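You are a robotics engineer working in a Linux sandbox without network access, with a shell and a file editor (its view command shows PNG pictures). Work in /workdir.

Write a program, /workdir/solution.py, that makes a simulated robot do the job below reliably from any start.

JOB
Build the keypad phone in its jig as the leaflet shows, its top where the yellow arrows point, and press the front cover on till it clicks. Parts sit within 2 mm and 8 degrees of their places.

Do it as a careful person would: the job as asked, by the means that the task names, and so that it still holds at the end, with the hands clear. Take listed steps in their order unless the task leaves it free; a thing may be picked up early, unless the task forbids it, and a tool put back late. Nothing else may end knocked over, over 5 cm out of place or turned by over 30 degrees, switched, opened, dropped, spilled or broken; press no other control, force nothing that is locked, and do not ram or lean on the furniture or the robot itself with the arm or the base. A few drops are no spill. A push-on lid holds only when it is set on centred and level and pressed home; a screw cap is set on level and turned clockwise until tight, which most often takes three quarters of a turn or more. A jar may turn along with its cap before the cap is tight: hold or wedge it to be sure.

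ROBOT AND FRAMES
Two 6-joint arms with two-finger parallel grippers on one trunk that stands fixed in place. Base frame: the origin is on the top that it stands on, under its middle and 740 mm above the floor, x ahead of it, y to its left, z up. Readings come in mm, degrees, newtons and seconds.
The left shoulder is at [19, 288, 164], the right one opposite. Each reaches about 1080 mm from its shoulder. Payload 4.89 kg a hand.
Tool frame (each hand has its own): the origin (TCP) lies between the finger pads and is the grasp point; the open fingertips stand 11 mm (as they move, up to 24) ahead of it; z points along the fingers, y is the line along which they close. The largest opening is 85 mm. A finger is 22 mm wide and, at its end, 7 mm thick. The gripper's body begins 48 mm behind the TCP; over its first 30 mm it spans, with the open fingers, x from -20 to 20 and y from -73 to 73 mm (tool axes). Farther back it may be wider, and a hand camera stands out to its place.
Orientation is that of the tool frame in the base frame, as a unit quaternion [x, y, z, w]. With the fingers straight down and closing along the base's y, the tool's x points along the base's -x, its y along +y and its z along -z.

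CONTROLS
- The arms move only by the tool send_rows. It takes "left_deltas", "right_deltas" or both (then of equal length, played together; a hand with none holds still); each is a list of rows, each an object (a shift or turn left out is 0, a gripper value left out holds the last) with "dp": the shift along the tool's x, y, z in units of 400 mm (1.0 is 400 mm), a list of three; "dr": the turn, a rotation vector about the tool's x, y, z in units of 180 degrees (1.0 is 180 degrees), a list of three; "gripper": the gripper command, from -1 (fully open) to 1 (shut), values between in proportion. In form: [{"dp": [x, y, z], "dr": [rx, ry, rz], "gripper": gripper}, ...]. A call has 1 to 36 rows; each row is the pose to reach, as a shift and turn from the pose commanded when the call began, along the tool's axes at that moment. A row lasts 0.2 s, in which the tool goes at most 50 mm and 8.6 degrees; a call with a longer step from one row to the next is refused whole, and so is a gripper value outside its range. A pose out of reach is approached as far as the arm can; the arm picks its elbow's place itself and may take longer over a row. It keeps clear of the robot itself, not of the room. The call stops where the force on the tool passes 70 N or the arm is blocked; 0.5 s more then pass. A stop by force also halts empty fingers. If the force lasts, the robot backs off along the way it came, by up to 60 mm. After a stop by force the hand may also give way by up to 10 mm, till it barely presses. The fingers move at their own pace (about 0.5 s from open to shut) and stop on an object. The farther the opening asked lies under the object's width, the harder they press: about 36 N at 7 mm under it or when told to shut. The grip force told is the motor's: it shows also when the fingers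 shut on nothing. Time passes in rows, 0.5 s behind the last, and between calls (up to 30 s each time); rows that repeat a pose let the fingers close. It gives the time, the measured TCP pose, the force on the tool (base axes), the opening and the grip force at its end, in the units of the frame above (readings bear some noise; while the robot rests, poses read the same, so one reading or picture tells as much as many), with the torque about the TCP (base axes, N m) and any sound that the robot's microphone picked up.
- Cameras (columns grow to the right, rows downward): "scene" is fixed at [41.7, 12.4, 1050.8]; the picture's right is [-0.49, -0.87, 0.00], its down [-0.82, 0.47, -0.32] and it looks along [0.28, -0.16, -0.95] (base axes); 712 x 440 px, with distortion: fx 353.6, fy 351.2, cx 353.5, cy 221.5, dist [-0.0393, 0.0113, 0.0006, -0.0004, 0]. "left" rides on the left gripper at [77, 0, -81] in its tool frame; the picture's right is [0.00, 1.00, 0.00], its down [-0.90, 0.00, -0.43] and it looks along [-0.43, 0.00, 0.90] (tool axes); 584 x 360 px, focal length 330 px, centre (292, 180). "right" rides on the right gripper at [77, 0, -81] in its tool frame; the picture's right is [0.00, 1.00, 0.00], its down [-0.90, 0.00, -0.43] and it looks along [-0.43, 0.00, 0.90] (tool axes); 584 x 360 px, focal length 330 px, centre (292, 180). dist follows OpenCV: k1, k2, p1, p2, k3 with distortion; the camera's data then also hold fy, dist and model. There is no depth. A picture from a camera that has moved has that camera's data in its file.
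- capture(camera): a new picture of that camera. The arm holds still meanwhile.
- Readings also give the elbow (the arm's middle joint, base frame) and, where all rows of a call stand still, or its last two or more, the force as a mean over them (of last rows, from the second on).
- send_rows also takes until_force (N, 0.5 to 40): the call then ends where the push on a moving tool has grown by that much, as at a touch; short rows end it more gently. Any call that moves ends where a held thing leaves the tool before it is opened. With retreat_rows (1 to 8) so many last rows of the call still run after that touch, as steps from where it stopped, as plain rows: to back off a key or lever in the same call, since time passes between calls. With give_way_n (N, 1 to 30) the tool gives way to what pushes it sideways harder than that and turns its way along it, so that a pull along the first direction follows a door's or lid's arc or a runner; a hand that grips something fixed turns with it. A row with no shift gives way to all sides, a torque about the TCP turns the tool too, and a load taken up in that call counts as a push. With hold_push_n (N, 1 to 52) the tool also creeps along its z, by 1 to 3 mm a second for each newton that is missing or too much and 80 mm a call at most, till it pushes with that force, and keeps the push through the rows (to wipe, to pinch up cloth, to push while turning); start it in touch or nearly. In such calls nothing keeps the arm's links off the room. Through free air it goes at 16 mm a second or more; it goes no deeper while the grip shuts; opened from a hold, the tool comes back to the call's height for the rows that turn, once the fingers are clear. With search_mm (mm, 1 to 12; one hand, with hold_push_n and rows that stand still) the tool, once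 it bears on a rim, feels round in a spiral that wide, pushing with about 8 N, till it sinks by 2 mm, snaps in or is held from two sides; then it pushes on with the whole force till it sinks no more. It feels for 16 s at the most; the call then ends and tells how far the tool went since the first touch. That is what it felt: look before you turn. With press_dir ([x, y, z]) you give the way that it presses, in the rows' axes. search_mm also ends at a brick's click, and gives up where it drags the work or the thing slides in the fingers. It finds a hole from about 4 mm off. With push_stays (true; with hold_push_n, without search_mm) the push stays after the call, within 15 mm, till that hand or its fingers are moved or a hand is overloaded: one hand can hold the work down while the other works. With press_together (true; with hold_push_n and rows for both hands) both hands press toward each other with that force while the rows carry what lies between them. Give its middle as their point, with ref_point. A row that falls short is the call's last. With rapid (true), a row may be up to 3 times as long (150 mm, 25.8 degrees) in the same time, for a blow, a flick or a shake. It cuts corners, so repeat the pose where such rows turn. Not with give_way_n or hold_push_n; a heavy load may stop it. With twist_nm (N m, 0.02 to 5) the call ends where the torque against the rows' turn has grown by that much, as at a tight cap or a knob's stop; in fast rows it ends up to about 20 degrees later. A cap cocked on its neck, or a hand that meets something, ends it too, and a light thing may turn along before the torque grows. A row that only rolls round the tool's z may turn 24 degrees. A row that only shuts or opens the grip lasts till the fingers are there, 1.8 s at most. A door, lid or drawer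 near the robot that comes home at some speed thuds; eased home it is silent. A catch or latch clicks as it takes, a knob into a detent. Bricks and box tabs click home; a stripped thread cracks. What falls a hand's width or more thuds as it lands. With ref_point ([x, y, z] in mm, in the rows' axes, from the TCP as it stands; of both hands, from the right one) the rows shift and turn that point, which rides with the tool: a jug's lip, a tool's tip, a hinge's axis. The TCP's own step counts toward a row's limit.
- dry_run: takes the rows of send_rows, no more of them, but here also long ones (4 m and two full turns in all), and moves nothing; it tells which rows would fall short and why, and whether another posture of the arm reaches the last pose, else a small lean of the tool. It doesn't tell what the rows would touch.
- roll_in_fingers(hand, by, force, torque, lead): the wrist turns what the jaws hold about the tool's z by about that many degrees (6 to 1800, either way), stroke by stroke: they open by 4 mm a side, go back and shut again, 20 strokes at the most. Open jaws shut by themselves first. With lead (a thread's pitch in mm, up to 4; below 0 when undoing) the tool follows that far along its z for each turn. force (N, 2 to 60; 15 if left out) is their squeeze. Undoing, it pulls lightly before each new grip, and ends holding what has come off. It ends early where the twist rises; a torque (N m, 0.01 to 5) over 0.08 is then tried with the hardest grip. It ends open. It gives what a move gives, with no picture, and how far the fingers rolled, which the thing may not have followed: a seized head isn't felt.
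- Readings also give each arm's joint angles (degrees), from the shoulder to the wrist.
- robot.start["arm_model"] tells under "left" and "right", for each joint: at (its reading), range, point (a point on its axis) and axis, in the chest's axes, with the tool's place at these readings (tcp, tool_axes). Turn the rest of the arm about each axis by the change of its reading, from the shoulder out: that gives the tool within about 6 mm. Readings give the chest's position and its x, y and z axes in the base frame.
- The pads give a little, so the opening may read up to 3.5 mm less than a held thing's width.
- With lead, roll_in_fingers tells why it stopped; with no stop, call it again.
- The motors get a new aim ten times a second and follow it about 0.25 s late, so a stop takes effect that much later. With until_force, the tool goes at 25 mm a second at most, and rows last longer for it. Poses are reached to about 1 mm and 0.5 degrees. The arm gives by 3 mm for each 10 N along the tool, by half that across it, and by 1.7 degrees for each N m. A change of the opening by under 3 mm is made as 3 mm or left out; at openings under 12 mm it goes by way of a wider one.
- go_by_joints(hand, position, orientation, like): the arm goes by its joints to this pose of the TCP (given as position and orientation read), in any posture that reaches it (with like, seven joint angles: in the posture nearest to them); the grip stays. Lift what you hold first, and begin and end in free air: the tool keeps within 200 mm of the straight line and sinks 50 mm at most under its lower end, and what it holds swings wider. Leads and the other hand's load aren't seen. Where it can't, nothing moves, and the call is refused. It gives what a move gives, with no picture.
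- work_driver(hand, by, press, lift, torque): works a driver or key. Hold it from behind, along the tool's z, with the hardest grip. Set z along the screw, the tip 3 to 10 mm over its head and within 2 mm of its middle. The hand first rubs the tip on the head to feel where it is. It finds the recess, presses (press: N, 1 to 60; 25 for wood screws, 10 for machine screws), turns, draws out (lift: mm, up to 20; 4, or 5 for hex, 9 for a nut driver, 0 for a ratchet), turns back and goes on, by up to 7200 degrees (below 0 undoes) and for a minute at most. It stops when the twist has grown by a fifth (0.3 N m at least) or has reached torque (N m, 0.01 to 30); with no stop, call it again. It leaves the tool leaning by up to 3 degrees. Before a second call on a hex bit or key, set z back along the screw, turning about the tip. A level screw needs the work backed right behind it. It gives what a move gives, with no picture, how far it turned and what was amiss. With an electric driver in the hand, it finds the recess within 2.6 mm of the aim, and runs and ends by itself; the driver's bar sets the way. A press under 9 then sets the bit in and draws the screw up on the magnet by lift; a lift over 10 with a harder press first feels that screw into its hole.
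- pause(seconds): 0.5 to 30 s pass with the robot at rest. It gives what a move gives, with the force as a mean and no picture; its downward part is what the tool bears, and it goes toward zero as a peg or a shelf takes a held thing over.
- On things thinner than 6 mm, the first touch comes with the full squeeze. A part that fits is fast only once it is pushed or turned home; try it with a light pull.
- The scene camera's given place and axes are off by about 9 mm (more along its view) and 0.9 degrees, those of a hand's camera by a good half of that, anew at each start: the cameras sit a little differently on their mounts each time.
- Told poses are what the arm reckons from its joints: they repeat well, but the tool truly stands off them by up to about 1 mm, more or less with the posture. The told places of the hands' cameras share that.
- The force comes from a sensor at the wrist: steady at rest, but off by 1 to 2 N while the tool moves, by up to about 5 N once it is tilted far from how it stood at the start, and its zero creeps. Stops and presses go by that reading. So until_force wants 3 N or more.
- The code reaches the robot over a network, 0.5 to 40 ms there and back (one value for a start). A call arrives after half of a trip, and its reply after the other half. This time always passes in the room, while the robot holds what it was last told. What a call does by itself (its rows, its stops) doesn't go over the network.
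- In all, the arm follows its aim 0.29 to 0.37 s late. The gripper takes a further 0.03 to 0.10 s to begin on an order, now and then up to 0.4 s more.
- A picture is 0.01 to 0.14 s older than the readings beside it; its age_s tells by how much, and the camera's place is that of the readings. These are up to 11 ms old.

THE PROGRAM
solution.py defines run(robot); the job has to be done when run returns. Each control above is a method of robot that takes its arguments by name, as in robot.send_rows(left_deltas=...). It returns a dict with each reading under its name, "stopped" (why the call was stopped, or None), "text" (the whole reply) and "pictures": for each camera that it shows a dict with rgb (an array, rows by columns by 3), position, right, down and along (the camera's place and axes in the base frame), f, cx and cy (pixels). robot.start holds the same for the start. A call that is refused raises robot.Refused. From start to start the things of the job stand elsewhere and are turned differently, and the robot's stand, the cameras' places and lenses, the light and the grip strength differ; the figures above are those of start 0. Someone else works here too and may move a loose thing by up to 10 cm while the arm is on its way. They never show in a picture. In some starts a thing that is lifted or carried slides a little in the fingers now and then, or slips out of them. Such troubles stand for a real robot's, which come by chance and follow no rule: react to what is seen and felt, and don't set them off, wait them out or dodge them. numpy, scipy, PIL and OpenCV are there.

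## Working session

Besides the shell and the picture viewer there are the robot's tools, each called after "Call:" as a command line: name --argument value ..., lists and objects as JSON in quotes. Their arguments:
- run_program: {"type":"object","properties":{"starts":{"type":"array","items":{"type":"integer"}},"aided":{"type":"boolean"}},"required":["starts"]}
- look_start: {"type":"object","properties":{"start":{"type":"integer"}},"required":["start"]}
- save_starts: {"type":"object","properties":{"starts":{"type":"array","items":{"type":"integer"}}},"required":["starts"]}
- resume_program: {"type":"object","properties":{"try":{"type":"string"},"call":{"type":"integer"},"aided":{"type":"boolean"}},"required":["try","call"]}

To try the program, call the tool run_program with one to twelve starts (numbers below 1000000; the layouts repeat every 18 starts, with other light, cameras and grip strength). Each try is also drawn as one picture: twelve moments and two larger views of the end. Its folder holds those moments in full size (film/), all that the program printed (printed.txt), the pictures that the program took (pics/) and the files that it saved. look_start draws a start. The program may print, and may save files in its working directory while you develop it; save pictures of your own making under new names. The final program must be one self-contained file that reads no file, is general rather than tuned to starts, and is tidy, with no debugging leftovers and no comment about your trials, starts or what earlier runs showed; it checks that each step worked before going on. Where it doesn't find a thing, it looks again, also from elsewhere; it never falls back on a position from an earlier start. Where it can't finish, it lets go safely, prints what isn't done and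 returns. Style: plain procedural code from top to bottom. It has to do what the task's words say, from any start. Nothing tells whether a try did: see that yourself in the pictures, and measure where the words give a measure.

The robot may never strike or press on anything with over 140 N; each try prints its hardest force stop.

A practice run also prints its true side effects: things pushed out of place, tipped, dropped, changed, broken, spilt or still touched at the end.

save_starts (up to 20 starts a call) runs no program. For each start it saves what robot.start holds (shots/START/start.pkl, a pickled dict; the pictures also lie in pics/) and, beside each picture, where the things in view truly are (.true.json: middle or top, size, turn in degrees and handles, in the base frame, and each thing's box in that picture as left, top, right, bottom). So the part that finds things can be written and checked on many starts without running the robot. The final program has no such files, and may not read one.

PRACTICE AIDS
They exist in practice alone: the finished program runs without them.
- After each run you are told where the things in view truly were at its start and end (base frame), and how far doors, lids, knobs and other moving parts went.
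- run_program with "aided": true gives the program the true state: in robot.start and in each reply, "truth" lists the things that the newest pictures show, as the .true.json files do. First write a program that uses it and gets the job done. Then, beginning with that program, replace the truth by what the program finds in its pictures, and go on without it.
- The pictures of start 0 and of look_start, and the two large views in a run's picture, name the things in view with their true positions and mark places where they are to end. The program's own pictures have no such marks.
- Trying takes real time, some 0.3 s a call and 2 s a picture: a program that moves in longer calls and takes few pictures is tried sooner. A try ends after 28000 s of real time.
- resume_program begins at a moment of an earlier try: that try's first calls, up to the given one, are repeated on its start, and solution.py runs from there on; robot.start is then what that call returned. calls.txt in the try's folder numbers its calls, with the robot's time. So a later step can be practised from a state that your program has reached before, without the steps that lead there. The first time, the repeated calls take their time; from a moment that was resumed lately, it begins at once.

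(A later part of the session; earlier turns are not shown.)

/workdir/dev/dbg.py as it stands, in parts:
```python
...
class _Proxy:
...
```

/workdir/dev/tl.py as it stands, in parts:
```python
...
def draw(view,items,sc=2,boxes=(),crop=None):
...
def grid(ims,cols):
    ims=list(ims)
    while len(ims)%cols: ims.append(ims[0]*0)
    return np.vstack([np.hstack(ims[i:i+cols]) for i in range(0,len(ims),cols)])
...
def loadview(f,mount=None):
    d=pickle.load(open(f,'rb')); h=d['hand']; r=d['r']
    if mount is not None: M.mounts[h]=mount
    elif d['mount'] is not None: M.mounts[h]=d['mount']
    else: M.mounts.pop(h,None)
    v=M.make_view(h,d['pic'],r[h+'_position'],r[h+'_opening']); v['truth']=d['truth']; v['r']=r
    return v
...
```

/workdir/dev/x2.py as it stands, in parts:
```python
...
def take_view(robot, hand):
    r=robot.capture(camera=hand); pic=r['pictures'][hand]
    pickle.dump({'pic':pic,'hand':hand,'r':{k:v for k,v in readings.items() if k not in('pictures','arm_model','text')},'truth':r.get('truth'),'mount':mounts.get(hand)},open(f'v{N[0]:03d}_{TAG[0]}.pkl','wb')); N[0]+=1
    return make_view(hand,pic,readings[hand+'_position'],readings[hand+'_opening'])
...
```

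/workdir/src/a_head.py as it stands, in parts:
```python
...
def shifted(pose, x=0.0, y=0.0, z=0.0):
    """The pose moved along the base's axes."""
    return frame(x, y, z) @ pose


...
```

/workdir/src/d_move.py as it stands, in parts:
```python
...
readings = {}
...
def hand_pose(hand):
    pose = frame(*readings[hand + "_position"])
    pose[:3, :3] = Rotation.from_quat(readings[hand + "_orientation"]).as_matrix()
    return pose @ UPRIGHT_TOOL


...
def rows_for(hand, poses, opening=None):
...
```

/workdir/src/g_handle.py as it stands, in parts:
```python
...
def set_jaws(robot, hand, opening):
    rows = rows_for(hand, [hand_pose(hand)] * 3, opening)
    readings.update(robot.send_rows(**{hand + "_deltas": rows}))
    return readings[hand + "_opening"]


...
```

```bash
cd /workdir && cat src/g_handle.py src/h_job.py dev/dbg.py dev/mk.sh dev/tl.py
```

```text
# ---------------------------------------------------------------- handling parts

def grip_on(name, yaw, lean=0):
    """The hand's pose in the part's frame for a grip, and the part's width between the jaws.

    A leaning hand takes the part with the lower corners of its pads.
    """
    part = PARTS[name]
    width = MODELS[name]["size"][0 if yaw % 180 else 1]
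    at, depth = part["grip_at"], part["depth"]
    if lean or (yaw - part["grip_yaw"]) % 180:
        at, depth = (0, 0), max(min(part["height"] - 1, 4.5), depth)
    corner = nudge(frame(*at, part["height"] - depth, yaw), [0, 0, 0, 0, lean, 0])
    return corner @ frame(-11 * np.sign(lean), 0, tip_length(width - 1)), width


def choose_grip(robot, hand, name, pose):
    """The first grip that the arm can reach, and whether the part can be seated with it."""
    yaw = PARTS[name]["grip_yaw"]
    for lean in (0, 15, -15, 30, 45):
        for turn in (0, 180, 90, 270):
            grip, width = grip_on(name, yaw + turn, lean)
            goal = pose @ grip
            if width < 70 and reachable(robot, hand, at_height(hand_pose(hand), 80), at_height(goal, 80), goal):
                return grip, width, lean == 0 and turn % 180 == 0
    raise Trouble(f"the {name} is out of reach")


def untilted(hand, goal):
    """The goal, but with the slight tilt that the hand has now: correcting that would shift the fingers."""
    pose = frame(yaw=wrap(yaw_of(goal) - yaw_of(hand_pose(hand)))) @ hand_pose(hand)
    pose[:3, 3] = goal[:3, 3]
    return pose


def off_side(hand, goal, amount, height):
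    """A pose over the goal and a little to one side, round the arm's base."""
    out = goal[:2, 3] - arm_base(hand)
    aside = np.array([-out[1], out[0]]) / np.linalg.norm(out) * amount
    return shifted(goal, *aside, height) @ frame(yaw=-0.5 * amount)


def lower(robot, hand, goal, clear):
    """Comes down to the goal from off_side, so that the joints' play stays taken up, and straight from
    the height clear on. Returns how far over the goal the hand ended."""
    for amount, height in ((1.1, clear + 2), (0, clear), (0, clear * 0.6), (0, clear * 0.35)):
        if amount == 0 and height < clear and np.linalg.norm((hand_pose(hand) - goal)[:2, 3]) < 0.25:
            break
        if not move(robot, hand, untilted(hand, off_side(hand, goal, amount, height)), pace=3, hold=2, until_force=5):
            return hand_pose(hand)[2, 3] - goal[2, 3]
    move(robot, hand, untilted(hand, goal), pace=1.2, hold=2, until_force=5)
    return hand_pose(hand)[2, 3] - goal[2, 3]


def set_jaws(robot, hand, opening):
    rows = rows_for(hand, [hand_pose(hand)] * 3, opening)
    readings.update(robot.send_rows(**{hand + "_deltas": rows}))
    return readings[hand + "_opening"]


def rise(robot, hand, z, **options):
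    return move(robot, hand, at_height(hand_pose(hand), max(z, hand_pose(hand)[2, 3])), **options)


def let_go(robot, hand):
    """Opens the jaws just enough, so as to touch nothing beside the part, and lifts the hand."""
    set_jaws(robot, hand, readings[hand + "_opening"] + 3.3)
    rise(robot, hand, hand_pose(hand)[2, 3] + 14, pace=5)


def pick(robot, hand, name, pose, grip, width):
    """Takes hold of the part. Returns its pose in the hand's frame, or None if it wasn't caught."""
    model = MODELS[name]
    above = off_side(hand, pose @ grip, 2.4, 14)
    rise(robot, hand, 65)
    if not move(robot, hand, at_height(above, max(65, above[2, 3])), above, opening=width + 9, hold=2):
        return None
    view = take_view(robot, hand)
    pose = refine([view], model, pose)
    if quality(view, model, pose) < 0.35:
        return None
    if lower(robot, hand, pose @ grip, 6) > 1 or not width - 3.5 < set_jaws(robot, hand, width - 5) < width + 1.5:
        let_go(robot, hand)
        return None
    # The pads square and centre the part; only its place along them is as it was seen.
    offset = step_between(pose @ grip, hand_pose(hand))
    return np.linalg.inv(nudge(grip, offset * [1, 0, 1, 0, 1, 0]))


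def check_hold(robot, hand, name, held):
    """The part's pose in the hand's frame as a new view shows it, or None if it has slid or is gone."""
    view = take_view(robot, hand)
    expected = view["pose"] @ held
    pose = refine([view], MODELS[name], expected)
    slide = step_between(expected, pose)
    if quality(view, MODELS[name], pose) < 0.35 or np.linalg.norm(slide[:2]) > 1.0:
        return None
    along = (np.linalg.inv(view["pose"]) @ pose - held)[0, 3]
    return frame(along) @ held


def carry(robot, hand, held, target, clearance):
    """Brings the held part over the target, its foot at the height clearance. Returns False if it was lost."""
    above = off_side(hand, target @ np.linalg.inv(held), 2.4, clearance - target[2, 3])
    return rise(robot, hand, above[2, 3], pace=12) and move(robot, hand, above, pace=25, hold=2)


# ---------------------------------------------------------------- the job

def in_place(robot, hand, name):
    """Looks at the seat. Returns whether the part sits in it, and its pose if it is near."""
    seat = seat_of(hand, name)
    pose = examine(robot, hand, name, seat)
    if pose is None:
        return False, None
    error = step_between(seat, pose)
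    return np.linalg.norm(error[:2]) < 1.4 and abs(error[2]) < 1.0 and abs(error[5]) < 5.5 and tilt_of(pose) < 1.2, pose


def fit_part(robot, name):
    """Finds the part and sets it into its seat; whatever goes wrong on the way, it starts again from a look."""
    pose = None
    for attempt in range(8):
        if pose is None:
            pose = find(robot, name)
        hand = working["hand"]
        if attempt == 0 and PARTS[name]["alike"] == 360:
            working["kit_yaw"] = yaw_of(pose)
        if attempt == 0 and (name == "rear shell" or is_large(name)):
            working["spare_place", name] = frame(*pose[:3, 3], yaw_of(pose))
        grip, width, direct = choose_grip(robot, hand, name, pose)
        held = pick(robot, hand, name, pose, grip, width)
        if held is None:
            pose = examine(robot, hand, name, pose)
            continue
        seat = seat_of(hand, name)
        spare = working["spare_place", name if is_large(name) else "rear shell"]
        spare = frame(*spare[:3, 3], yaw_of(pose))
        clearance = seat[2, 3] + 14
        if direct and carry(robot, hand, held, seat, clearance):
            checked = check_hold(robot, hand, name, held)
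            if checked is not None:
                lower(robot, hand, shifted(seat @ np.linalg.inv(checked), z=-0.2), 6)
                let_go(robot, hand)
                done, pose = in_place(robot, hand, name)
                if done:
                    pose = frame(*pose[:2, 3], seat[2, 3], yaw_of(pose))
                    placed[name] = np.linalg.inv(jig_poses[hand]) @ pose
                    return
                continue
        pose = None
        if readings[hand + "_opening"] > width - 3.5 and carry(robot, hand, held, spare, clearance):
            lower(robot, hand, shifted(spare @ np.linalg.inv(held), z=-3), 6)
            let_go(robot, hand)
            pose = examine(robot, hand, name, spare)
    raise Trouble(f"the {name} could not be seated")


def press_cover(robot):
    """Presses on the cover's two long sides, beside the keys, until it clicks."""
    hand, opening = working["hand"], 39
    touch = jig_poses[hand] @ placed["front cover"] @ frame(0, 0, PARTS["front cover"]["height"] + tip_length(opening))
    move(robot, hand, at_height(touch, 80), shifted(touch, z=6), opening=opening, hold=2)
    move(robot, hand, untilted(hand, shifted(touch, z=-3)), pace=1, until_force=4)
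    for force in (30, 50):
        move(robot, hand, hand_pose(hand), hold=14, hold_push_n=force)
        if "click" in readings["text"]:
            rise(robot, hand, 80)
            return
    raise Trouble("the front cover did not click")


def run(robot):
    readings.update(robot.start)
    working.update(hand=None, kit_yaw=0.0)
    try:
        jig = None
        for hand in SIDE:
            use_hand(robot, hand)
            calibrate(robot, hand, find_jig(robot, hand) if jig is None else jig)
            jig = jig_poses[hand]
            surveys[hand] = survey(robot, hand, -SIDE[hand])
        for name in PARTS:
            fit_part(robot, name)
        press_cover(robot)
        print("The phone is built and its cover has clicked home.")
    except (Trouble, robot.Refused) as trouble:
        print(f"Not finished: {trouble}. Still to be fitted: {[name for name in PARTS if name not in placed]}")
    if working["hand"]:
        rise(robot, working["hand"], 150, opening=85)


# ======== practice footer
import pickle
np.set_printoptions(precision=2,suppress=True,linewidth=200)
_N=[0]; _TAG=['']; _CALLS=[0]; _TRUTH={}
TN={'rear shell':'rear shell','battery':'flat battery','loudspeaker':'round loudspeaker','camera':'square camera','torch':'torch lamp','headphone socket':'headphone socket','charging socket':'charging socket','motor':'vibration motor','main board':'main board','display':'display','earpiece':'earpiece','call key strip':'call key strip','keypad':'number keypad','front cover':'front cover'}
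def _ps(T):
    if isinstance(T,np.ndarray) and T.shape==(4,4): return '<%.2f %.2f %.2f | %.1f t%.1f>'%(*T[:3,3],yaw_of(T),tilt_of(T))
    if isinstance(T,(tuple,list)): return '('+', '.join(_ps(t) for t in T)+')'
    if isinstance(T,float): return '%.2f'%T
    return str(T)
def _tr(name):
    t=_TRUTH.get(TN.get(name))
    return '' if not t else f" TRUE {t['centre']} {wrap(t['yaw']+90):.0f} t{t['tilt']} z{t['foot_top_z']}"
class _Proxy:
    def __init__(s,r): s.r=r; s.start=r.start; s.Refused=r.Refused
    def __getattr__(s,k):
        def f(**kw):
            _CALLS[0]+=1
            r=getattr(s.r,k)(**kw)
            if k=='capture':
                hand=kw['camera']; _TRUTH.clear(); _TRUTH.update({t['name']:t for t in r.get('truth') or []})
                pickle.dump({'pic':r['pictures'][hand],'hand':hand,'r':{k:v for k,v in readings.items() if k not in('pictures','arm_model','text','truth')},'truth':r.get('truth'),'mount':mounts.get(hand)},open(f'v{_N[0]:03d}_{_TAG[0]}.pkl','wb')); _N[0]+=1
            elif k!='dry_run':
                extra={a:b for a,b in r.items() if a not in('text','pictures','truth','time') and b and not a.startswith(('left_','right_','chest')) and 'allow a turn' not in a}
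                if extra: print(f'      ! call {_CALLS[0]}',{a:str(b)[:150] for a,b in extra.items()},_ps([np.array(r[h+'_position']) for h in SIDE if h+'_deltas' in kw]),[r[h+'_force'] for h in SIDE if h+'_deltas' in kw])
            return r
        return f
def _wrap(fn,show):
    f=globals()[fn]
    def g(*a,**k):
        old=_TAG[0]; name=next((x for x in a if isinstance(x,str) and x in PARTS),None)
        if fn not in('lower','carry'): _TAG[0]=fn+('-'+name.replace(' ','_') if name else '')
        n0=_N[0]; r=f(*a,**k); _TAG[0]=old
        print(f'[{_CALLS[0]} v{n0}] {fn}',show(a,r),_tr(name) if name and _N[0]>n0 else '')
        return r
    globals()[fn]=g
_wrap('calibrate',lambda a,r:(a[1],_ps(jig_poses[a[1]]),mounts[a[1]][:3,3]-TOLD_MOUNT[:3,3]))
_wrap('survey',lambda a,r:(a[1],len(r)))
_wrap('examine',lambda a,r:f'{a[2]} guess {_ps(a[3])} -> {_ps(r)}')
_wrap('choose_grip',lambda a,r:_ps(r))
_wrap('pick',lambda a,r:f"{_ps(r)} opening {readings[a[1]+'_opening']} f {readings[a[1]+'_grasp_force']}")
_wrap('lower',lambda a,r:f"err {hand_pose(a[1])[:3,3]-a[2][:3,3]} yaw {wrap(yaw_of(hand_pose(a[1]))-yaw_of(a[2])):.2f} F {readings[a[1]+'_force']}")
_wrap('check_hold',lambda a,r:f"{_ps(r)} opening {readings[a[1]+'_opening']} part at {_ps(hand_pose(a[1])@a[3])}")
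_wrap('in_place',lambda a,r:f"{a[2]} {r[0]} err {None if r[1] is None else step_between(seat_of(a[1],a[2]),r[1])}")
_wrap('fit_part',lambda a,r:f'=========== {a[1]} done')
_wrap('press_cover',lambda a,r:'')
_run=run
def run(robot): _run(_Proxy(robot))
#!/bin/bash
# mk.sh [footer.py]: build solution.py from src (+ practice footer)
cd /workdir; cat src/[a-y]_*.py $@ > solution.py; python3 -c "import ast;ast.parse(open('solution.py').read())" && wc -l solution.py
# offline helpers
import sys,glob,pickle,time,types
import numpy as np, cv2
np.set_printoptions(precision=2,suppress=True,linewidth=170)
src=''.join(open(f).read() for f in sorted(glob.glob('/workdir/src/[a-y]_*.py')))
M=types.ModuleType('M'); exec(compile(src,'sol','exec'),M.__dict__)
def oldview(f,hand):
    d=pickle.load(open(f,'rb')); r=d['r']
    return M.make_view(hand,d['pic'],r[hand+'_position'],r[hand+'_opening'])
def draw(view,items,sc=2,boxes=(),crop=None):
    im=cv2.resize(np.clip(view['rgb'],0,255).astype(np.uint8)[:,:,::-1],None,fx=sc,fy=sc,interpolation=cv2.INTER_CUBIC).copy()
    cs,_=cv2.findContours(cv2.resize(view['free'],None,fx=sc,fy=sc,interpolation=cv2.INTER_NEAREST),cv2.RETR_LIST,cv2.CHAIN_APPROX_NONE)
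    cv2.drawContours(im,cs,-1,(255,0,255),1)
    for model,pose in items:
        e=M.find_edges(view,model,pose,1.5)
        px=(M.project(view,M.transform(pose,model['points']))+.5)*sc-.5
        for p,s,f,o in zip(px,e['seen'],e['found'],e['offset']):
            if s and abs(p).max()<1e4: cv2.circle(im,tuple(np.round(p).astype(int).tolist()),1,(0,255,0) if f and abs(o)<1 else (0,0,255),-1)
    if crop is not None:
        c=((M.project(view,crop[0])+.5)*sc).astype(int); w=crop[1]
        im=cv2.getRectSubPix(im,(w,w),(float(c[0]),float(c[1])))
    return im[::-1,::-1].copy()
def grid(ims,cols):
    ims=list(ims)
    while len(ims)%cols: ims.append(ims[0]*0)
    return np.vstack([np.hstack(ims[i:i+cols]) for i in range(0,len(ims),cols)])
def ps(T): return np.r_[T[:3,3],M.yaw_of(T),M.tilt_of(T)]
TN={'rear shell':'rear shell','battery':'flat battery','loudspeaker':'round loudspeaker','camera':'square camera','torch':'torch lamp','headphone socket':'headphone socket','charging socket':'charging socket','motor':'vibration motor','main board':'main board','display':'display','earpiece':'earpiece','call key strip':'call key strip','keypad':'number keypad','front cover':'front cover'}
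def loadview(f,mount=None):
    d=pickle.load(open(f,'rb')); h=d['hand']; r=d['r']
    if mount is not None: M.mounts[h]=mount
    elif d['mount'] is not None: M.mounts[h]=d['mount']
    else: M.mounts.pop(h,None)
    v=M.make_view(h,d['pic'],r[h+'_position'],r[h+'_opening']); v['truth']=d['truth']; v['r']=r
    return v
def truths(run):
    T={}
    for f in sorted(glob.glob(run+'/v*.pkl')):
        for t in pickle.load(open(f,'rb'))['truth'] or []: T.setdefault(t['name'],t)
    return T
```

```bash
cd /workdir && ls runs/011_start0 runs/011_start0/film | head -120; cut -c1-330 runs/011_start0/printed.txt | head -60
```

```text
runs/011_start0:
calls.txt
film
film.png
pics
printed.txt
solution.py
v000_.pkl
v001_calibrate.pkl
v002_calibrate.pkl
v003_calibrate.pkl
v004_calibrate.pkl
v005_calibrate.pkl
v006_calibrate.pkl
v007_calibrate.pkl
v008_calibrate.pkl
v009_calibrate.pkl
v010_survey.pkl
v011_survey.pkl
v012_survey.pkl
v013_survey.pkl
v014_survey.pkl
v015_survey.pkl
v016_calibrate.pkl
v017_calibrate.pkl
v018_calibrate.pkl
v019_calibrate.pkl
v020_calibrate.pkl
v021_calibrate.pkl
v022_calibrate.pkl
v023_calibrate.pkl
v024_calibrate.pkl
v025_survey.pkl
v026_survey.pkl
v027_survey.pkl
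v028_survey.pkl
v029_survey.pkl
v030_survey.pkl
v031_examine-rear_shell.pkl
v032_examine-rear_shell.pkl
v033_pick-rear_shell.pkl
v034_examine-rear_shell.pkl
v035_examine-rear_shell.pkl
v036_pick-rear_shell.pkl
v037_examine-rear_shell.pkl
v038_examine-rear_shell.pkl
v039_pick-rear_shell.pkl
v040_examine-rear_shell.pkl
v041_examine-rear_shell.pkl
v042_examine-rear_shell.pkl
v043_survey.pkl
v044_survey.pkl
v045_survey.pkl
v046_survey.pkl
v047_survey.pkl
v048_survey.pkl
v049_examine-rear_shell.pkl
v050_examine-rear_shell.pkl
v051_survey.pkl
v052_survey.pkl
v053_survey.pkl
v054_survey.pkl
v055_survey.pkl
v056_survey.pkl

runs/011_start0/film:
00_0s.png
01_18s.png
02_32s.png
03_53s.png
04_71s.png
05_83s.png
06_104s.png
07_118s.png
08_139s.png
09_165s.png
10_188s.png
11_221s.png
      ! call 1 {"left joints allow a turn about the tool's z of": '[170.0, -170.0]'} ([363.9 287.2 679.6]) [[0.1, 0.2, -0.1]]
      ! call 2 {"right joints allow a turn about the tool's z of": '[170.0, -170.0]'} ([ 364.  -286.9  679.6]) [[0.2, -0.5, 0.1]]
      ! call 3 {"right joints allow a turn about the tool's z of": '[170.0, -170.0]'} ([ 10.8 -91.  681. ]) [[0.2, 0.1, -0.1]]
      ! call 4 {"left joints allow a turn about the tool's z of": '[210.0, -130.0]'} ([300.7  60.6 329.8]) [[0.2, 0.7, 0.2]]
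      ! call 6 {"left joints allow a turn about the tool's z of": '[230.0, -110.0]'} ([200.  -59.3 239.8]) [[0.8, 1.2, 1.0]]
      ! call 9 {"left joints allow a turn about the tool's z of": '[220.0, -120.0]'} ([ 354.4 -127.8  140. ]) [[-0.2, 0.8, -0.1]]
      ! call 12 {"left joints allow a turn about the tool's z of": '[220.0, -130.0]'} ([368.6 -81.7  74.8]) [[-0.4, 0.0, -0.2]]
      ! call 15 {"left joints allow a turn about the tool's z of": '[220.0, -120.0]'} ([ 299.  -117.    75.4]) [[0.3, 0.3, 0.0]]
      ! call 18 {"left joints allow a turn about the tool's z of": '[130.0, -210.0]'} ([ 309.1 -121.6  140.4]) [[0.4, 0.8, -0.1]]
      ! call 21 {"left joints allow a turn about the tool's z of": '[130.0, -210.0]'} ([ 354.6 -137.1   74.6]) [[0.0, 0.4, -0.3]]
      ! call 24 {"left joints allow a turn about the tool's z of": '[130.0, -210.0]'} ([319.1 -66.7  75.3]) [[0.0, -0.1, 0.2]]
      ! call 27 {"left joints allow a turn about the tool's z of": '[40.0, -300.0]'} ([314.7 -76.9 140. ]) [[0.1, 0.3, -0.8]]
      ! call 30 {"left joints allow a turn about the tool's z of": '[40.0, -300.0]'} ([ 298.2 -121.6   75. ]) [[0.4, 0.8, 0.1]]
      ! call 33 {"left joints allow a turn about the tool's z of": '[40.0, -310.0]'} ([369.5 -86.9  74.9]) [[-0.6, 0.6, -0.6]]
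      ! call 35 {"left joints allow a turn about the tool's z of": '[210.0, -140.0]'} ([ 325.6 -100.2   79.7]) [[0.9, 1.1, -0.2]]
      ! call 36 {"left joints allow a turn about the tool's z of": '[220.0, -120.0]'} ([ 321.1 -100.5   61.7]) [[-0.1, 0.4, 0.0]]
      ! call 37 {'stopped': "stopped in row 19 (left hand): the force on the tool changed by as much as was asked; the commanded pose now lies on the row's line, as far along as t", "left joints allow a turn about the tool's z of": '[220.0, -120.0]', 'stopped in row 19 (left hand)': "the force on the tool changed by as much as w
      ! call 38 {"left joints allow a turn about the tool's z of": '[220.0, -120.0]'} ([321.5 -99.7  80.6]) [[-0.2, 0.8, -0.1]]
[38 v1] calibrate ('left', '<321.17 -100.49 -0.10 | -0.0 t0.0>', array([-9.03, -1.06, -2.72])) 
      ! call 40 {"left joints allow a turn about the tool's z of": '[140.0, -210.0]'} ([ 345.5 -230.9  104.6]) [[0.2, 1.3, -0.2]]
      ! call 43 {"left joints allow a turn about the tool's z of": '[150.0, -200.0]'} ([ 216.6 -230.2  104.8]) [[0.1, 0.5, -0.5]]
      ! call 46 {"left joints allow a turn about the tool's z of": '[150.0, -190.0]'} ([ 226.4 -330.5  105.3]) [[0.5, 1.3, -0.3]]
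      ! call 49 {"left joints allow a turn about the tool's z of": '[140.0, -200.0]'} ([ 351.2 -330.2  104.2]) [[-0.4, 0.7, -0.1]]
      ! call 52 {"left joints allow a turn about the tool's z of": '[140.0, -200.0]'} ([ 351.7 -430.2  105.6]) [[0.3, 1.2, 0.2]]
      ! call 55 {"left joints allow a turn about the tool's z of": '[150.0, -190.0]'} ([ 250.6 -420.8  105. ]) [[0.6, 0.6, 0.2]]
[56 v10] survey ('left', 6) 
      ! call 57 {"left joints allow a turn about the tool's z of": '[170.0, -170.0]'} ([363.6 288.7 677.5]) [[0.0, 0.7, 0.2]]
      ! call 58 {"right joints allow a turn about the tool's z of": '[170.0, -170.0]'} ([ 365.3 -287.   680. ]) [[0.6, 0.5, -0.1]]
      ! call 59 {"left joints allow a turn about the tool's z of": '[170.0, -170.0]'} ([ 10.   92.4 679.7]) [[0.4, 0.5, 0.6]]
      ! call 60 {"right joints allow a turn about the tool's z of": '[130.0, -210.0]'} ([300.8 -60.7 329.6]) [[0.9, -0.3, -0.1]]
      ! call 62 {"right joints allow a turn about the tool's z of": '[140.0, -200.0]'} ([ 342.2 -124.3  139.8]) [[-0.1, -0.3, -0.1]]
      ! call 65 {"right joints allow a turn about the tool's z of": '[140.0, -200.0]'} ([355.8 -80.6  74.8]) [[0.3, -0.3, -0.3]]
      ! call 68 {"right joints allow a turn about the tool's z of": '[140.0, -200.0]'} ([ 286.1 -115.7   75. ]) [[0.6, 0.0, -0.4]]
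      ! call 71 {"right joints allow a turn about the tool's z of": '[230.0, -110.0]'} ([345.5 -79.5 140.5]) [[0.2, -0.1, 0.0]]
      ! call 74 {"right joints allow a turn about the tool's z of": '[220.0, -120.0]'} ([301.6 -66.1  74.6]) [[0.4, -0.5, -0.3]]
      ! call 77 {"right joints allow a turn about the tool's z of": '[230.0, -110.0]'} ([ 335.7 -135.7   74.9]) [[0.3, 0.1, 0.2]]
      ! call 80 {"right joints allow a turn about the tool's z of": '[310.0, -30.0]'} ([302.  -75.3 139.9]) [[0.5, -0.3, -0.5]]
      ! call 83 {"right joints allow a turn about the tool's z of": '[320.0, -20.0]'} ([ 285.  -120.4   75.3]) [[0.4, -0.3, 0.3]]
      ! call 86 {"right joints allow a turn about the tool's z of": '[320.0, -20.0]'} ([356.6 -85.5  73.8]) [[0.2, -0.3, -0.4]]
      ! call 88 {"right joints allow a turn about the tool's z of": '[150.0, -190.0]'} ([324.1 -98.6  80. ]) [[0.5, 0.3, -0.2]]
      ! call 89 {"right joints allow a turn about the tool's z of": '[140.0, -200.0]'} ([ 322.  -100.    63.3]) [[0.4, 0.1, 0.0]]
      ! call 90 {'stopped': "stopped in row 20 (right hand): the force on the tool changed by as much as was asked; the commanded pose now lies on the row's line, as far along as ", "right joints allow a turn about the tool's z of": '[140.0, -200.0]', 'stopped in row 20 (right hand)': "the force on the tool changed by as much as
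      ! call 91 {"right joints allow a turn about the tool's z of": '[140.0, -200.0]'} ([321.2 -99.7  80.1]) [[0.7, 0.2, -0.2]]
[91 v16] calibrate ('right', '<321.54 -100.04 0.30 | 0.1 t0.0>', array([-1.04, -1.2 , -3.75])) 
      ! call 93 {"right joints allow a turn about the tool's z of": '[220.0, -120.0]'} ([347.1  30.  104.6]) [[-0.1, -0.2, -0.3]]
      ! call 96 {"right joints allow a turn about the tool's z of": '[210.0, -140.0]'} ([216.2  29.4 104.8]) [[0.3, 0.0, -0.1]]
      ! call 99 {"right joints allow a turn about the tool's z of": '[200.0, -140.0]'} ([226.3 129.6 105.2]) [[0.4, 0.0, -0.3]]
      ! call 102 {"right joints allow a turn about the tool's z of": '[210.0, -130.0]'} ([351.9 130.2 104.8]) [[0.3, -0.1, -0.4]]
      ! call 105 {"right joints allow a turn about the tool's z of": '[210.0, -140.0]'} ([350.8 230.  105.1]) [[0.6, 0.1, -0.1]]
      ! call 108 {"right joints allow a turn about the tool's z of": '[200.0, -140.0]'} ([251.9 219.2 105.8]) [[0.6, 0.2, -0.4]]
[109 v25] survey ('right', 6) 
      ! call 111 {"right joints allow a turn about the tool's z of": '[120.0, -220.0]'} ([258.3  80.4  67.3]) [[0.6, 0.3, -0.5]]
      ! call 114 {"right joints allow a turn about the tool's z of": '[130.0, -210.0]'} ([266.6  10.9  68.3]) [[0.1, 0.1, 0.0]]
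[115 v31] examine rear shell guess <262.66 45.29 13.00 | 6.9 t0.0> -> <262.41 45.34 13.54 | 7.0 t0.0>  TRUE [263.0, 45.0, 19.0] 7 t0 z[13.0, 24.0]
[116 v33] choose_grip (<0.00 0.00 21.39 | 0.0 t0.0>, 54.00, True) 
      ! call 117 {"right joints allow a turn about the tool's z of": '[130.0, -210.0]'} ([266.6  11.   68.3]) [[0.3, 0.2, 0.0]]
      ! call 118 {"right joints allow a turn about the tool's z of": '[130.0, -220.0]'} ([260.6  45.9  48.9]) [[0.5, -0.2, -0.7]]
      ! call 120 {"right joints allow a turn about the tool's z of": '[130.0, -220.0]'} ([260.6  45.9  43.6]) [[0.5, -0.1, 0.1]]
      ! call 121 {"right joints allow a turn about the tool's z of": '[130.0, -210.0]'} ([262.6  45.   40.3]) [[0.3, 0.3, 0.0]]
      ! call 122 {"right joints allow a turn about the tool's z of": '[130.0, -220.0]'} ([263.3  45.8  38.4]) [[0.3, 0.0, -0.2]]
```

View /workdir/start0/pics/000_scene.png

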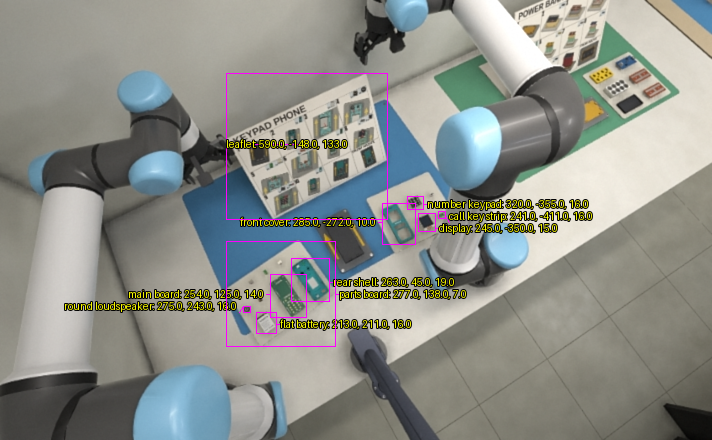

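```bash
cd /workdir && sed -n 56,110p runs/011_start0/printed.txt | sed 's/"right joints allow[^}]*}/}/' | cut -c1-600; sed -n 115,135p runs/011_start0/calls.txt | cut -c1-300; cat > dev/t7.py <<'E'
from tl import *
import sys
fs=sys.argv[2:]
ims=[]
for f in fs:
    f=glob.glob(f+'*.pkl')[0]
    v=loadview(f); ims.append(draw(v,[],2))
cv2.imwrite('/workdir/pics/'+sys.argv[1],grid(ims,2 if len(ims)>1 else 1))
E
cd dev; python3 t7.py g1.png ../runs/011_start0/v033 ../runs/011_start0/v034  ../runs/011_start0/v040 ../runs/011_start0/v041
```

```text
      ! call 117 {} ([266.6  11.   68.3]) [[0.3, 0.2, 0.0]]
      ! call 118 {} ([260.6  45.9  48.9]) [[0.5, -0.2, -0.7]]
      ! call 120 {} ([260.6  45.9  43.6]) [[0.5, -0.1, 0.1]]
      ! call 121 {} ([262.6  45.   40.3]) [[0.3, 0.3, 0.0]]
      ! call 122 {} ([263.3  45.8  38.4]) [[0.3, 0.0, -0.2]]
      ! call 123 {} ([261.8  45.2  37.4]) [[0.6, 0.1, 0.0]]
      ! call 124 {} ([262.6  44.7  35.2]) [[0.7, 0.1, -0.4]]
[124 v34] lower err [ 0.15 -0.64  0.27] yaw -0.23 F [0.7, 0.1, -0.4] 
      ! call 125 {'stopped': 'stopped in row 3 (right hand): the held thing left the tool; the commanded pose is now the measured one', } ([262.4  45.   34.5]) [[0.4, 0.2, -0.1]]
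      ! call 126 {} ([262.4  45.   34.5]) [[0.6, 0.2, -0.1]]
      ! call 127 {} ([262.3  45.   48.5]) [[0.7, 0.0, -0.5]]
[127 v33] pick None opening 53.5 f 0.1  TRUE [263.0, 45.0, 19.0] 7 t0 z[13.0, 24.0]
      ! call 129 {} ([257.8  80.3  68.3]) [[0.8, -0.3, 0.2]]
      ! call 132 {} ([267.5  10.9  68.3]) [[0.6, 0.3, -0.4]]
[133 v34] examine rear shell guess <262.41 45.34 13.54 | 7.0 t0.0> -> <261.42 56.00 13.77 | 6.9 t0.0>  TRUE [262.0, 56.0, 19.0] 7 t0 z[13.0, 24.0]
[134 v36] choose_grip (<0.00 0.00 21.39 | 0.0 t0.0>, 54.00, True) 
      ! call 135 {} ([267.5  11.   68.3]) [[0.4, 0.4, -0.3]]
      ! call 136 {} ([259.4  56.6  48.9]) [[0.5, -0.5, -0.4]]
      ! call 138 {} ([260.4  56.2  42.7]) [[0.2, -0.1, 0.1]]
      ! call 139 {} ([260.2  56.1  41.9]) [[0.5, -0.1, 0.0]]
      ! call 140 {} ([261.5  55.9  38.4]) [[0.5, -0.2, 0.0]]
      ! call 141 {} ([261.6  55.9  37.4]) [[0.6, 0.1, -0.6]]
      ! call 142 {} ([261.7  55.8  35.3]) [[0.5, 0.1, -0.2]]
[142 v37] lower err [ 0.44 -0.2   0.14] yaw -0.10 F [0.5, 0.1, -0.2] 
      ! call 143 {'stopped': 'stopped in row 2 (right hand): the held thing left the tool; the commanded pose is now the measured one', } ([261.8  55.7  34.8]) [[0.4, 0.2, -0.2]]
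      ! call 144 {} ([261.8  55.8  34.9]) [[0.4, 0.1, 0.0]]
      ! call 145 {} ([261.4  55.7  48.5]) [[0.6, -0.2, -0.6]]
[145 v36] pick None opening 52.1 f 0.1  TRUE [262.0, 56.0, 19.0] 7 t0 z[13.0, 24.0]
      ! call 147 {} ([257.1  90.5  68.3]) [[0.8, -0.1, -0.2]]
      ! call 150 {} ([265.9  21.8  68.1]) [[0.2, 0.1, -0.5]]
[151 v37] examine rear shell guess <261.42 56.00 13.77 | 6.9 t0.0> -> <260.90 71.77 10.96 | 7.4 t12.7>  TRUE [261.0, 73.0, 16.0] 7 t13 z[5.0, 28.0]
[152 v39] choose_grip (<0.00 0.00 21.39 | 0.0 t0.0>, 54.00, True) 
      ! call 153 {} ([265.9  21.8  68.1]) [[0.3, 0.0, -0.4]]
      ! call 154 {} ([258.4  77.3  45.9]) [[0.6, -0.5, -0.3]]
      ! call 156 {} ([259.2  76.8  40. ]) [[0.4, -0.4, 0.6]]
      ! call 157 {} ([259.7  76.5  38.6]) [[-0.7, -0.6, 3.7]]
      ! call 158 {'stopped': "stopped in row 4 (right hand): the force on the tool changed by as much as was asked; the commanded pose now lies on the row's line, as far along as t", } ([261.2  77.5  37.6]) [[0.9, -1.5, 1.2]]
[158 v40] lower err [0.77 0.91 5.81] yaw -0.00 F [0.9, -1.5, 1.2] 
      ! call 159 {} ([261.2  77.5  38.1]) [[0.6, -1.2, 1.8]]
      ! call 160 {} ([260.9  77.7  51.2]) [[0.6, -0.3, -0.4]]
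[160 v39] pick None opening 67.2 f 0.0  TRUE [261.0, 73.0, 16.0] 7 t13 z[5.0, 28.0]
      ! call 162 {} ([256.1 106.6  68.2]) [[0.7, -0.4, 0.0]]
      ! call 165 {} ([265.   37.2  67.3]) [[0.6, 0.3, -0.3]]
[166 v40] examine rear shell guess <260.90 71.77 10.96 | 7.4 t12.7> -> None  TRUE [261.0, 73.0, 16.0] 7 t13 z[5.0, 28.0]
      ! call 168 {} ([258.9  79.5  68.2]) [[0.2, -0.2, -0.2]]
[169 v42] examine rear shell guess <262.66 45.29 13.00 | 6.9 t0.0> -> None  TRUE [261.0, 73.0, 16.0] 7 t13 z[5.0, 28.0]
      ! call 171 {} ([347.5  30.2 104.9]) [[0.5, -0.3, -0.6]]
      ! call 174 {} ([215.8  29.6 104.7]) [[0.9, -0.1, -0.4]]
      ! call 177 {} ([226.5 130.1 105.2]) [[0.4, -0.4, -0.3]]
      ! call 180 {} ([351.8 129.1 105.3]) [[0.3, 0.2, -0.2]]
      ! call 183 {} ([350.9 230.3 104.4]) [[0.4, -0.5, -0.3]]
      ! call 186 {} ([251.1 219.8 104.9]) [[0.6, 0.1, -0.3]]
[187 v43] survey ('right', 6) 
      ! call 189 {} ([256.6 107.3  68.2]) [[0.6, -0.3, 0.1]]
      ! call 192 {} ([264.5  37.6  68.1]) [[0.7, 0.3, -0.2]]
115 123.9 s capture
116 124.0 s dry_run
117 124.8 s send_rows
118 126.2 s send_rows
119 126.2 s capture
120 127.8 s send_rows
121 129.2 s send_rows
122 130.4 s send_rows
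123 131.6 s send_rows
124 133.2 s send_rows
125 134.7 s send_rows
126 135.9 s send_rows
127 137.1 s send_rows
128 137.1 s dry_run
129 138.5 s send_rows
130 138.5 s capture
131 138.6 s dry_run
132 140.2 s send_rows
133 140.2 s capture
134 140.4 s dry_run
135 141.2 s send_rows
```

View /workdir/pics/g1.png

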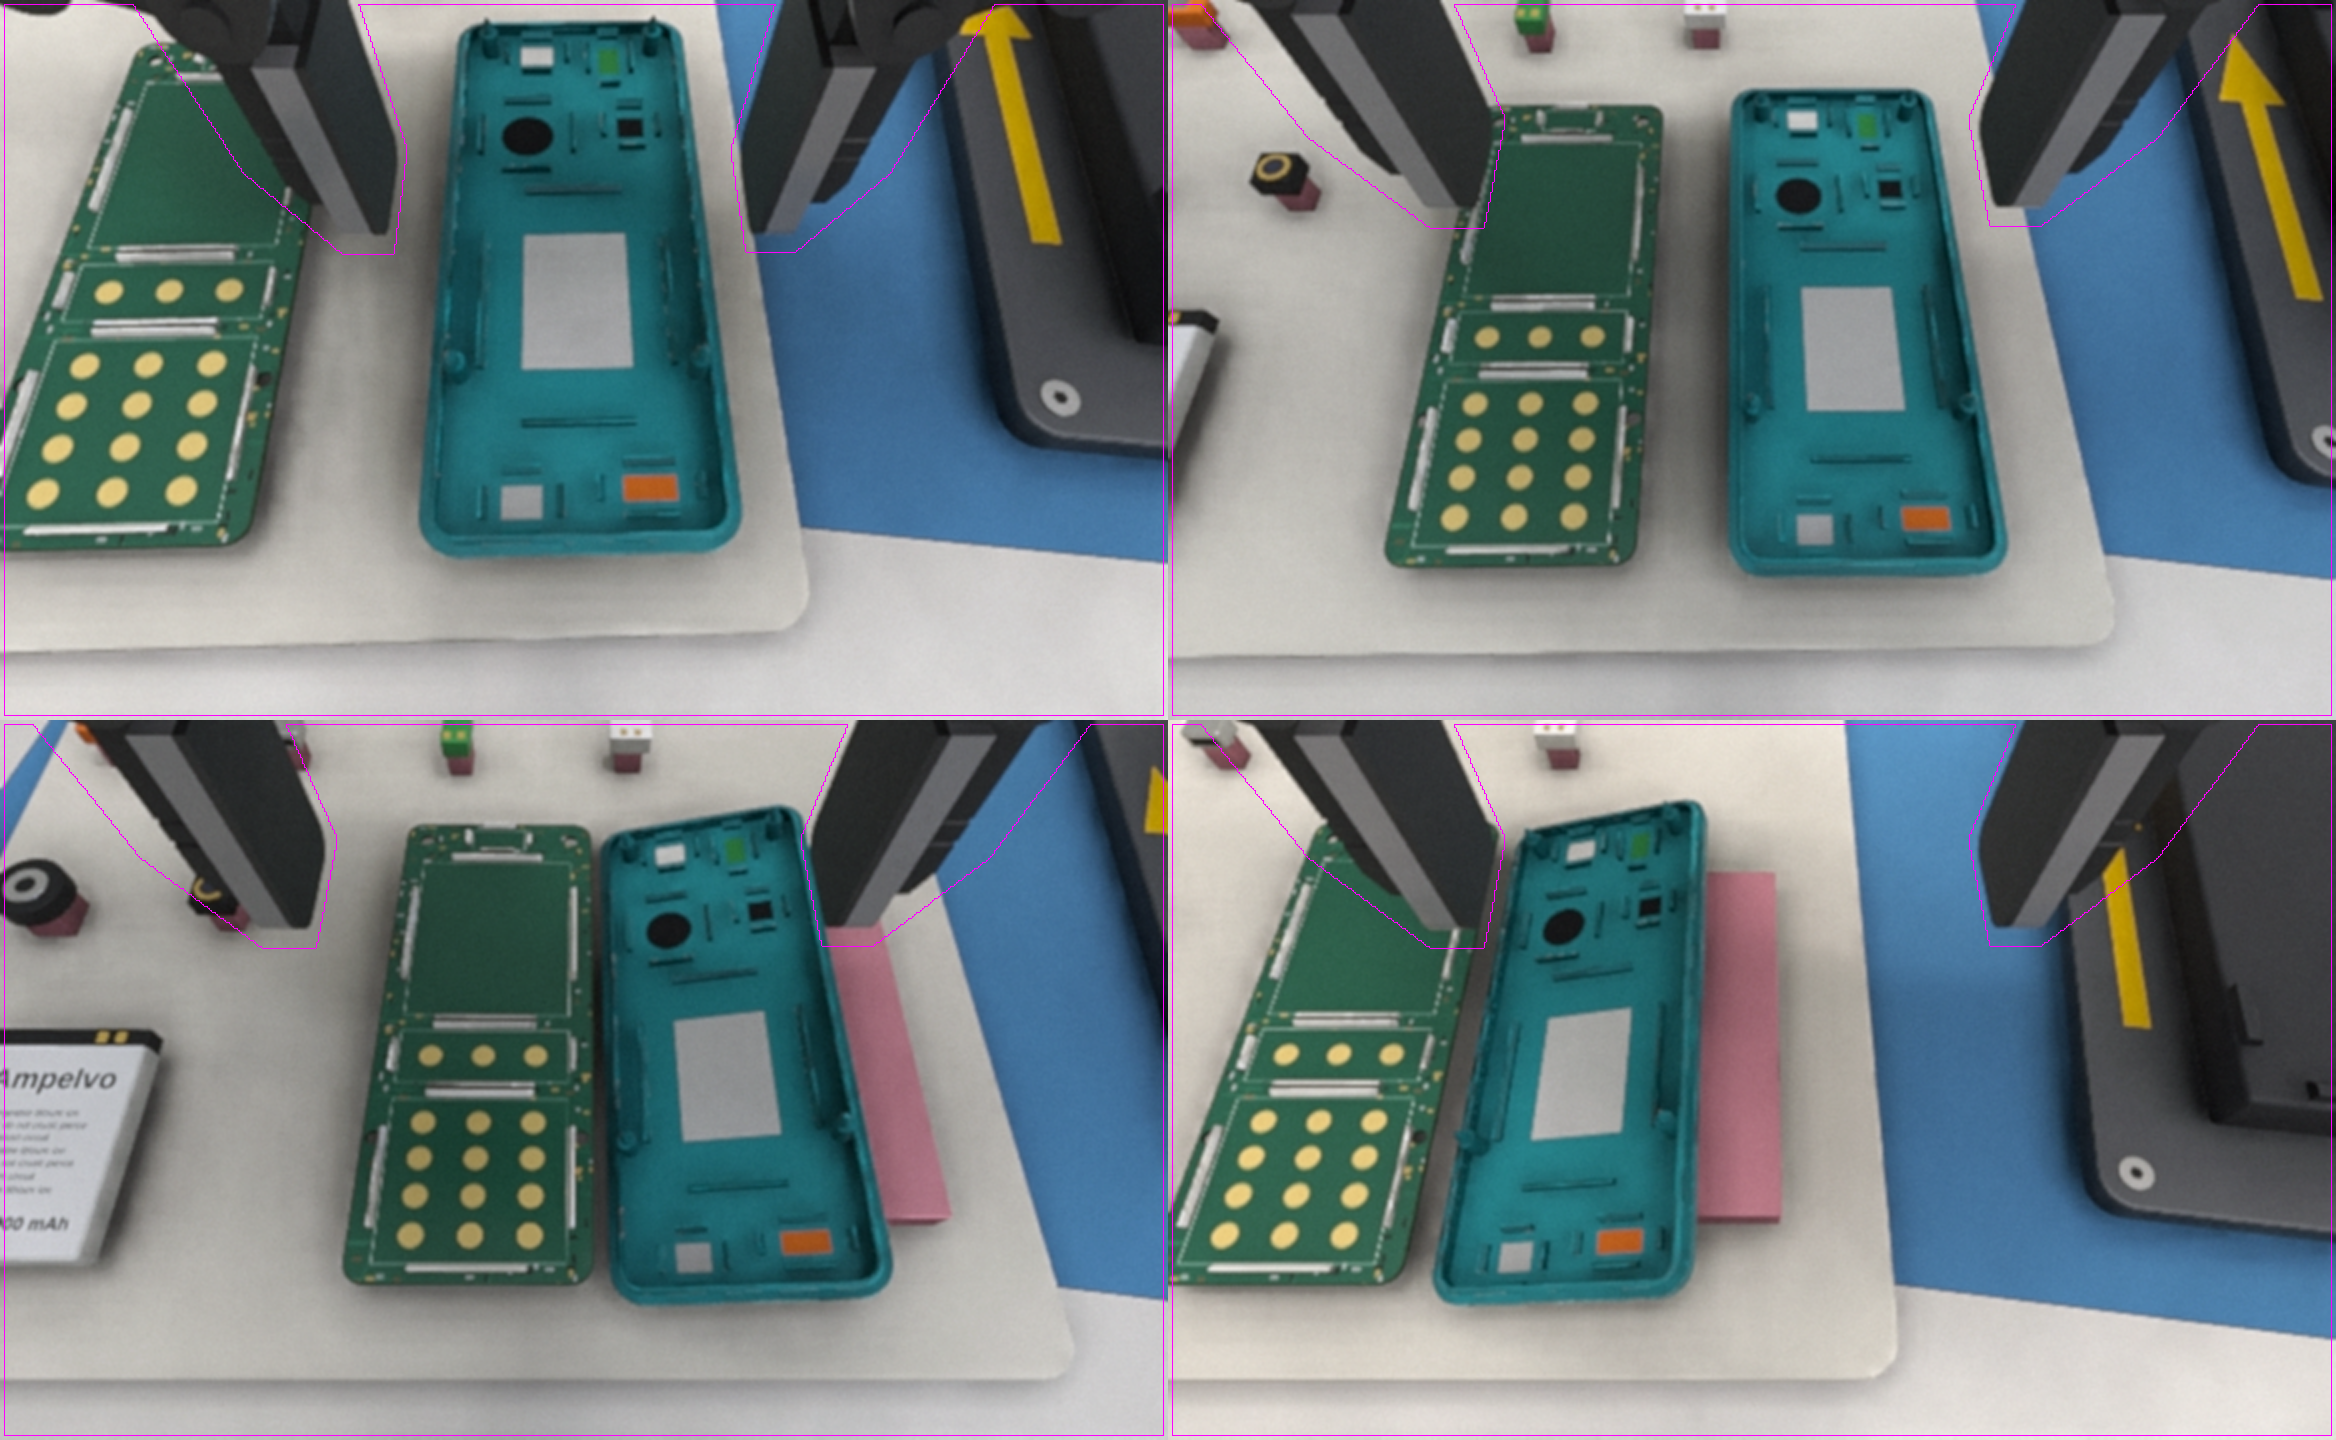

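```bash
cd /workdir && cat > dev/x3.py <<'E'

_run0=run
def run(robot):
    robot=_Proxy(robot)
    readings.update(robot.start); print(sorted(robot.start.keys()))
    try: print(open('/workdir/dev/mk.sh').read()[:20])
    except Exception as e: print('noread',e)
    h='right'
    def rep(t):
        tr={t['name']:t for t in readings.get('truth') or []}.get('rear shell')
        print(t,hand_pose(h)[:3,3],'open',readings[h+'_opening'],'grip',readings[h+'_grasp_force'],'F',readings[h+'_force'],readings['stopped'],tr and (tr['centre'],tr['tilt'],tr['foot_top_z']))
    def go(dz,**k):
        n=int(abs(dz)/k.pop('pace',3))+1
        rows=rows_for(h,[shifted(hand_pose(h),z=dz*min(1,(i+1)/n)) for i in range(n+2)],k.pop('opening',None))
        readings.update(robot.send_rows(right_deltas=rows,**k))
    rep('start')
    go(-1.5); rep('down')
    for o in (58,52.5):
        set_jaws(robot,h,o); rep(f'close {o}')
    go(15); rep('up'); take_view(robot,h)
    go(-15); rep('down')
    for o in (56,51.5,56,50,56,48,56,45,56):
        set_jaws(robot,h,o); rep(f'close {o}')
    go(0.7); 
    for o in (53,57,52,56,51,56,50,56):
        set_jaws(robot,h,o); rep(f'close {o}')
    go(0.7); 
    for o in (53,57,52,56,51,56,50,56):
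        set_jaws(robot,h,o); rep(f'close {o}')
    take_view(robot,h)
E
dev/mk.sh dev/dbg.py dev/x3.py
```

```text
941 solution.py
```

Call:
resume_program --try "011_start0" --call 124 --aided true

```text
start 0: the program ran to its end; ended at 177 s after 34 calls; force stops 0; side effects: none; picture: runs/012_start0/film.png
truly, at the start (base frame, mm): rear shell middle [263.0, 45.0, 19.0], turned -83.0 degrees; flat battery middle [213.0, 211.0, 16.0], turned -83.0 degrees; round loudspeaker middle [275.0, 243.0, 16.0], turned -83.0 degrees; main board middle [254.0, 125.0, 14.0], turned -83.0 degrees; display middle [245.0, -350.0, 15.0], turned -94.0 degrees; call key strip middle [241.0, -411.0, 16.0], turned -94.0 degrees; number keypad middle [320.0, -355.0, 16.0], turned -94.0 degrees; front cover middle [285.0, -272.0, 10.0], turned -94.0 degrees; leaflet middle [590.0, -148.0, 133.0], turned -89.0 degrees; parts board middle [277.0, 138.0, 7.0], turned -83.0 degrees
truly, at the end (base frame, mm): rear shell middle [264.0, 46.0, 19.0], turned -83.0 degrees; flat battery middle [213.0, 211.0, 16.0], turned -83.0 degrees; round loudspeaker middle [275.0, 243.0, 16.0], turned -83.0 degrees; main board middle [254.0, 125.0, 14.0], turned -83.0 degrees; display middle [245.0, -350.0, 15.0], turned -94.0 degrees; call key strip middle [241.0, -411.0, 16.0], turned -94.0 degrees; front cover middle [285.0, -272.0, 10.0], turned -94.0 degrees; parts board middle [277.0, 138.0, 7.0], turned -83.0 degrees; leaflet middle [590.0, -148.0, 133.0], turned -89.0 degrees; parts board middle [301.0, -335.0, 7.0], turned -94.0 degrees
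0])
close 56 [262.5  45.   33.1] open 56.0 grip 0.0 F [0.2, 0.0, 0.0] None ([263.0, 45.0, 19.0], 0, [13.0, 24.0])
close 45 [262.5  45.   33.3] open 53.9 grip 35.7 F [0.2, 0.0, 0.2] None ([263.0, 45.0, 19.0], 0, [13.0, 24.0])
close 56 [262.5  45.   33.2] open 56.0 grip 0.0 F [0.1, -0.1, 0.1] None ([263.0, 45.0, 19.0], 0, [13.0, 24.0])
close 53 [262.7  45.2  34.1] open 53.9 grip 3.8 F [0.5, 0.0, -0.1] None ([263.0, 45.0, 19.0], 0, [14.0, 25.0])
close 57 [262.7  45.2  34. ] open 56.7 grip 0.0 F [0.5, -0.1, -0.1] None ([263.0, 45.0, 19.0], 0, [13.0, 24.0])
      ! call 19 {'stopped': 'stopped in row 3 (right hand): the held thing left the tool; the commanded pose is now the measured one', 'stopped in row 3 (right hand)': 'the held thing left the tool; the commanded pose is now the measured one'} ([262.9  45.2  37.4]) [[0.4, -0.4, -0.3]]
close 52 [262.9  45.2  37.4] open 51.1 grip 0.1 F [0.4, -0.4, -0.3] stopped in row 3 (right hand): the held thing left the tool; the commanded pose is now the measured one ([264.0, 47.0, 19.0], 0, [13.0, 24.0])
close 56 [262.9  45.4  36.5] open 56.3 grip 0.2 F [0.3, -0.1, -0.5] None ([264.0, 47.0, 19.0], 0, [13.0, 24.0])
close 51 [262.9  45.4  36.5] open 51.4 grip 0.7 F [0.4, -0.2, -0.2] None ([264.0, 47.0, 19.0], 2, [13.0, 26.0])
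close 56 [262.9  45.4  36.5] open 56.3 grip 0.0 F [0.5, 0.0, -0.7] None ([264.0, 47.0, 19.0], 0, [13.0, 24.0])
close 50 [263.   45.4  36.8] open 51.1 grip 1.8 F [0.6, -0.1, 0.5] None ([264.0, 47.0, 19.0], 1, [13.0, 25.0])
close 56 [263.   45.4  36.8] open 56.0 grip 0.1 F [0.5, 0.0, -0.7] None ([264.0, 47.0, 19.0], 0, [13.0, 24.0])
close 53 [263.   45.4  36.8] open 52.8 grip 0.1 F [0.8, 0.1, -0.6] None ([264.0, 47.0, 19.0], 0, [13.0, 24.0])
close 57 [263.   45.4  36.8] open 56.7 grip 0.0 F [0.7, 0.0, -0.6] None ([264.0, 47.0, 19.0], 0, [13.0, 24.0])
close 52 [263.   45.4  36.8] open 52.1 grip 0.1 F [0.6, 0.0, -0.4] None ([264.0, 47.0, 19.0], 0, [13.0, 24.0])
close 56 [263.   45.4  36.8] open 56.0 grip 0.0 F [0.6, 0.1, -0.5] None ([264.0, 47.0, 19.0], 0, [13.0, 24.0])
close 51 [263.   45.4  36.9] open 50.8 grip 0.0 F [0.4, 0.1, -0.3] None ([264.0, 46.0, 19.0], 0, [13.0, 24.0])
close 56 [262.9  45.4  36.8] open 56.0 grip 0.0 F [0.5, 0.3, -0.5] None ([264.0, 46.0, 19.0], 0, [13.0, 24.0])
close 50 [262.9  45.4  36.9] open 50.0 grip 0.5 F [0.6, 0.5, 0.4] None ([264.0, 46.0, 19.0], 0, [13.0, 24.0])
close 56 [262.9  45.4  36.8] open 56.0 grip 0.0 F [0.4, 0.3, -0.4] None ([264.0, 46.0, 19.0], 0, [13.0, 24.0])
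```

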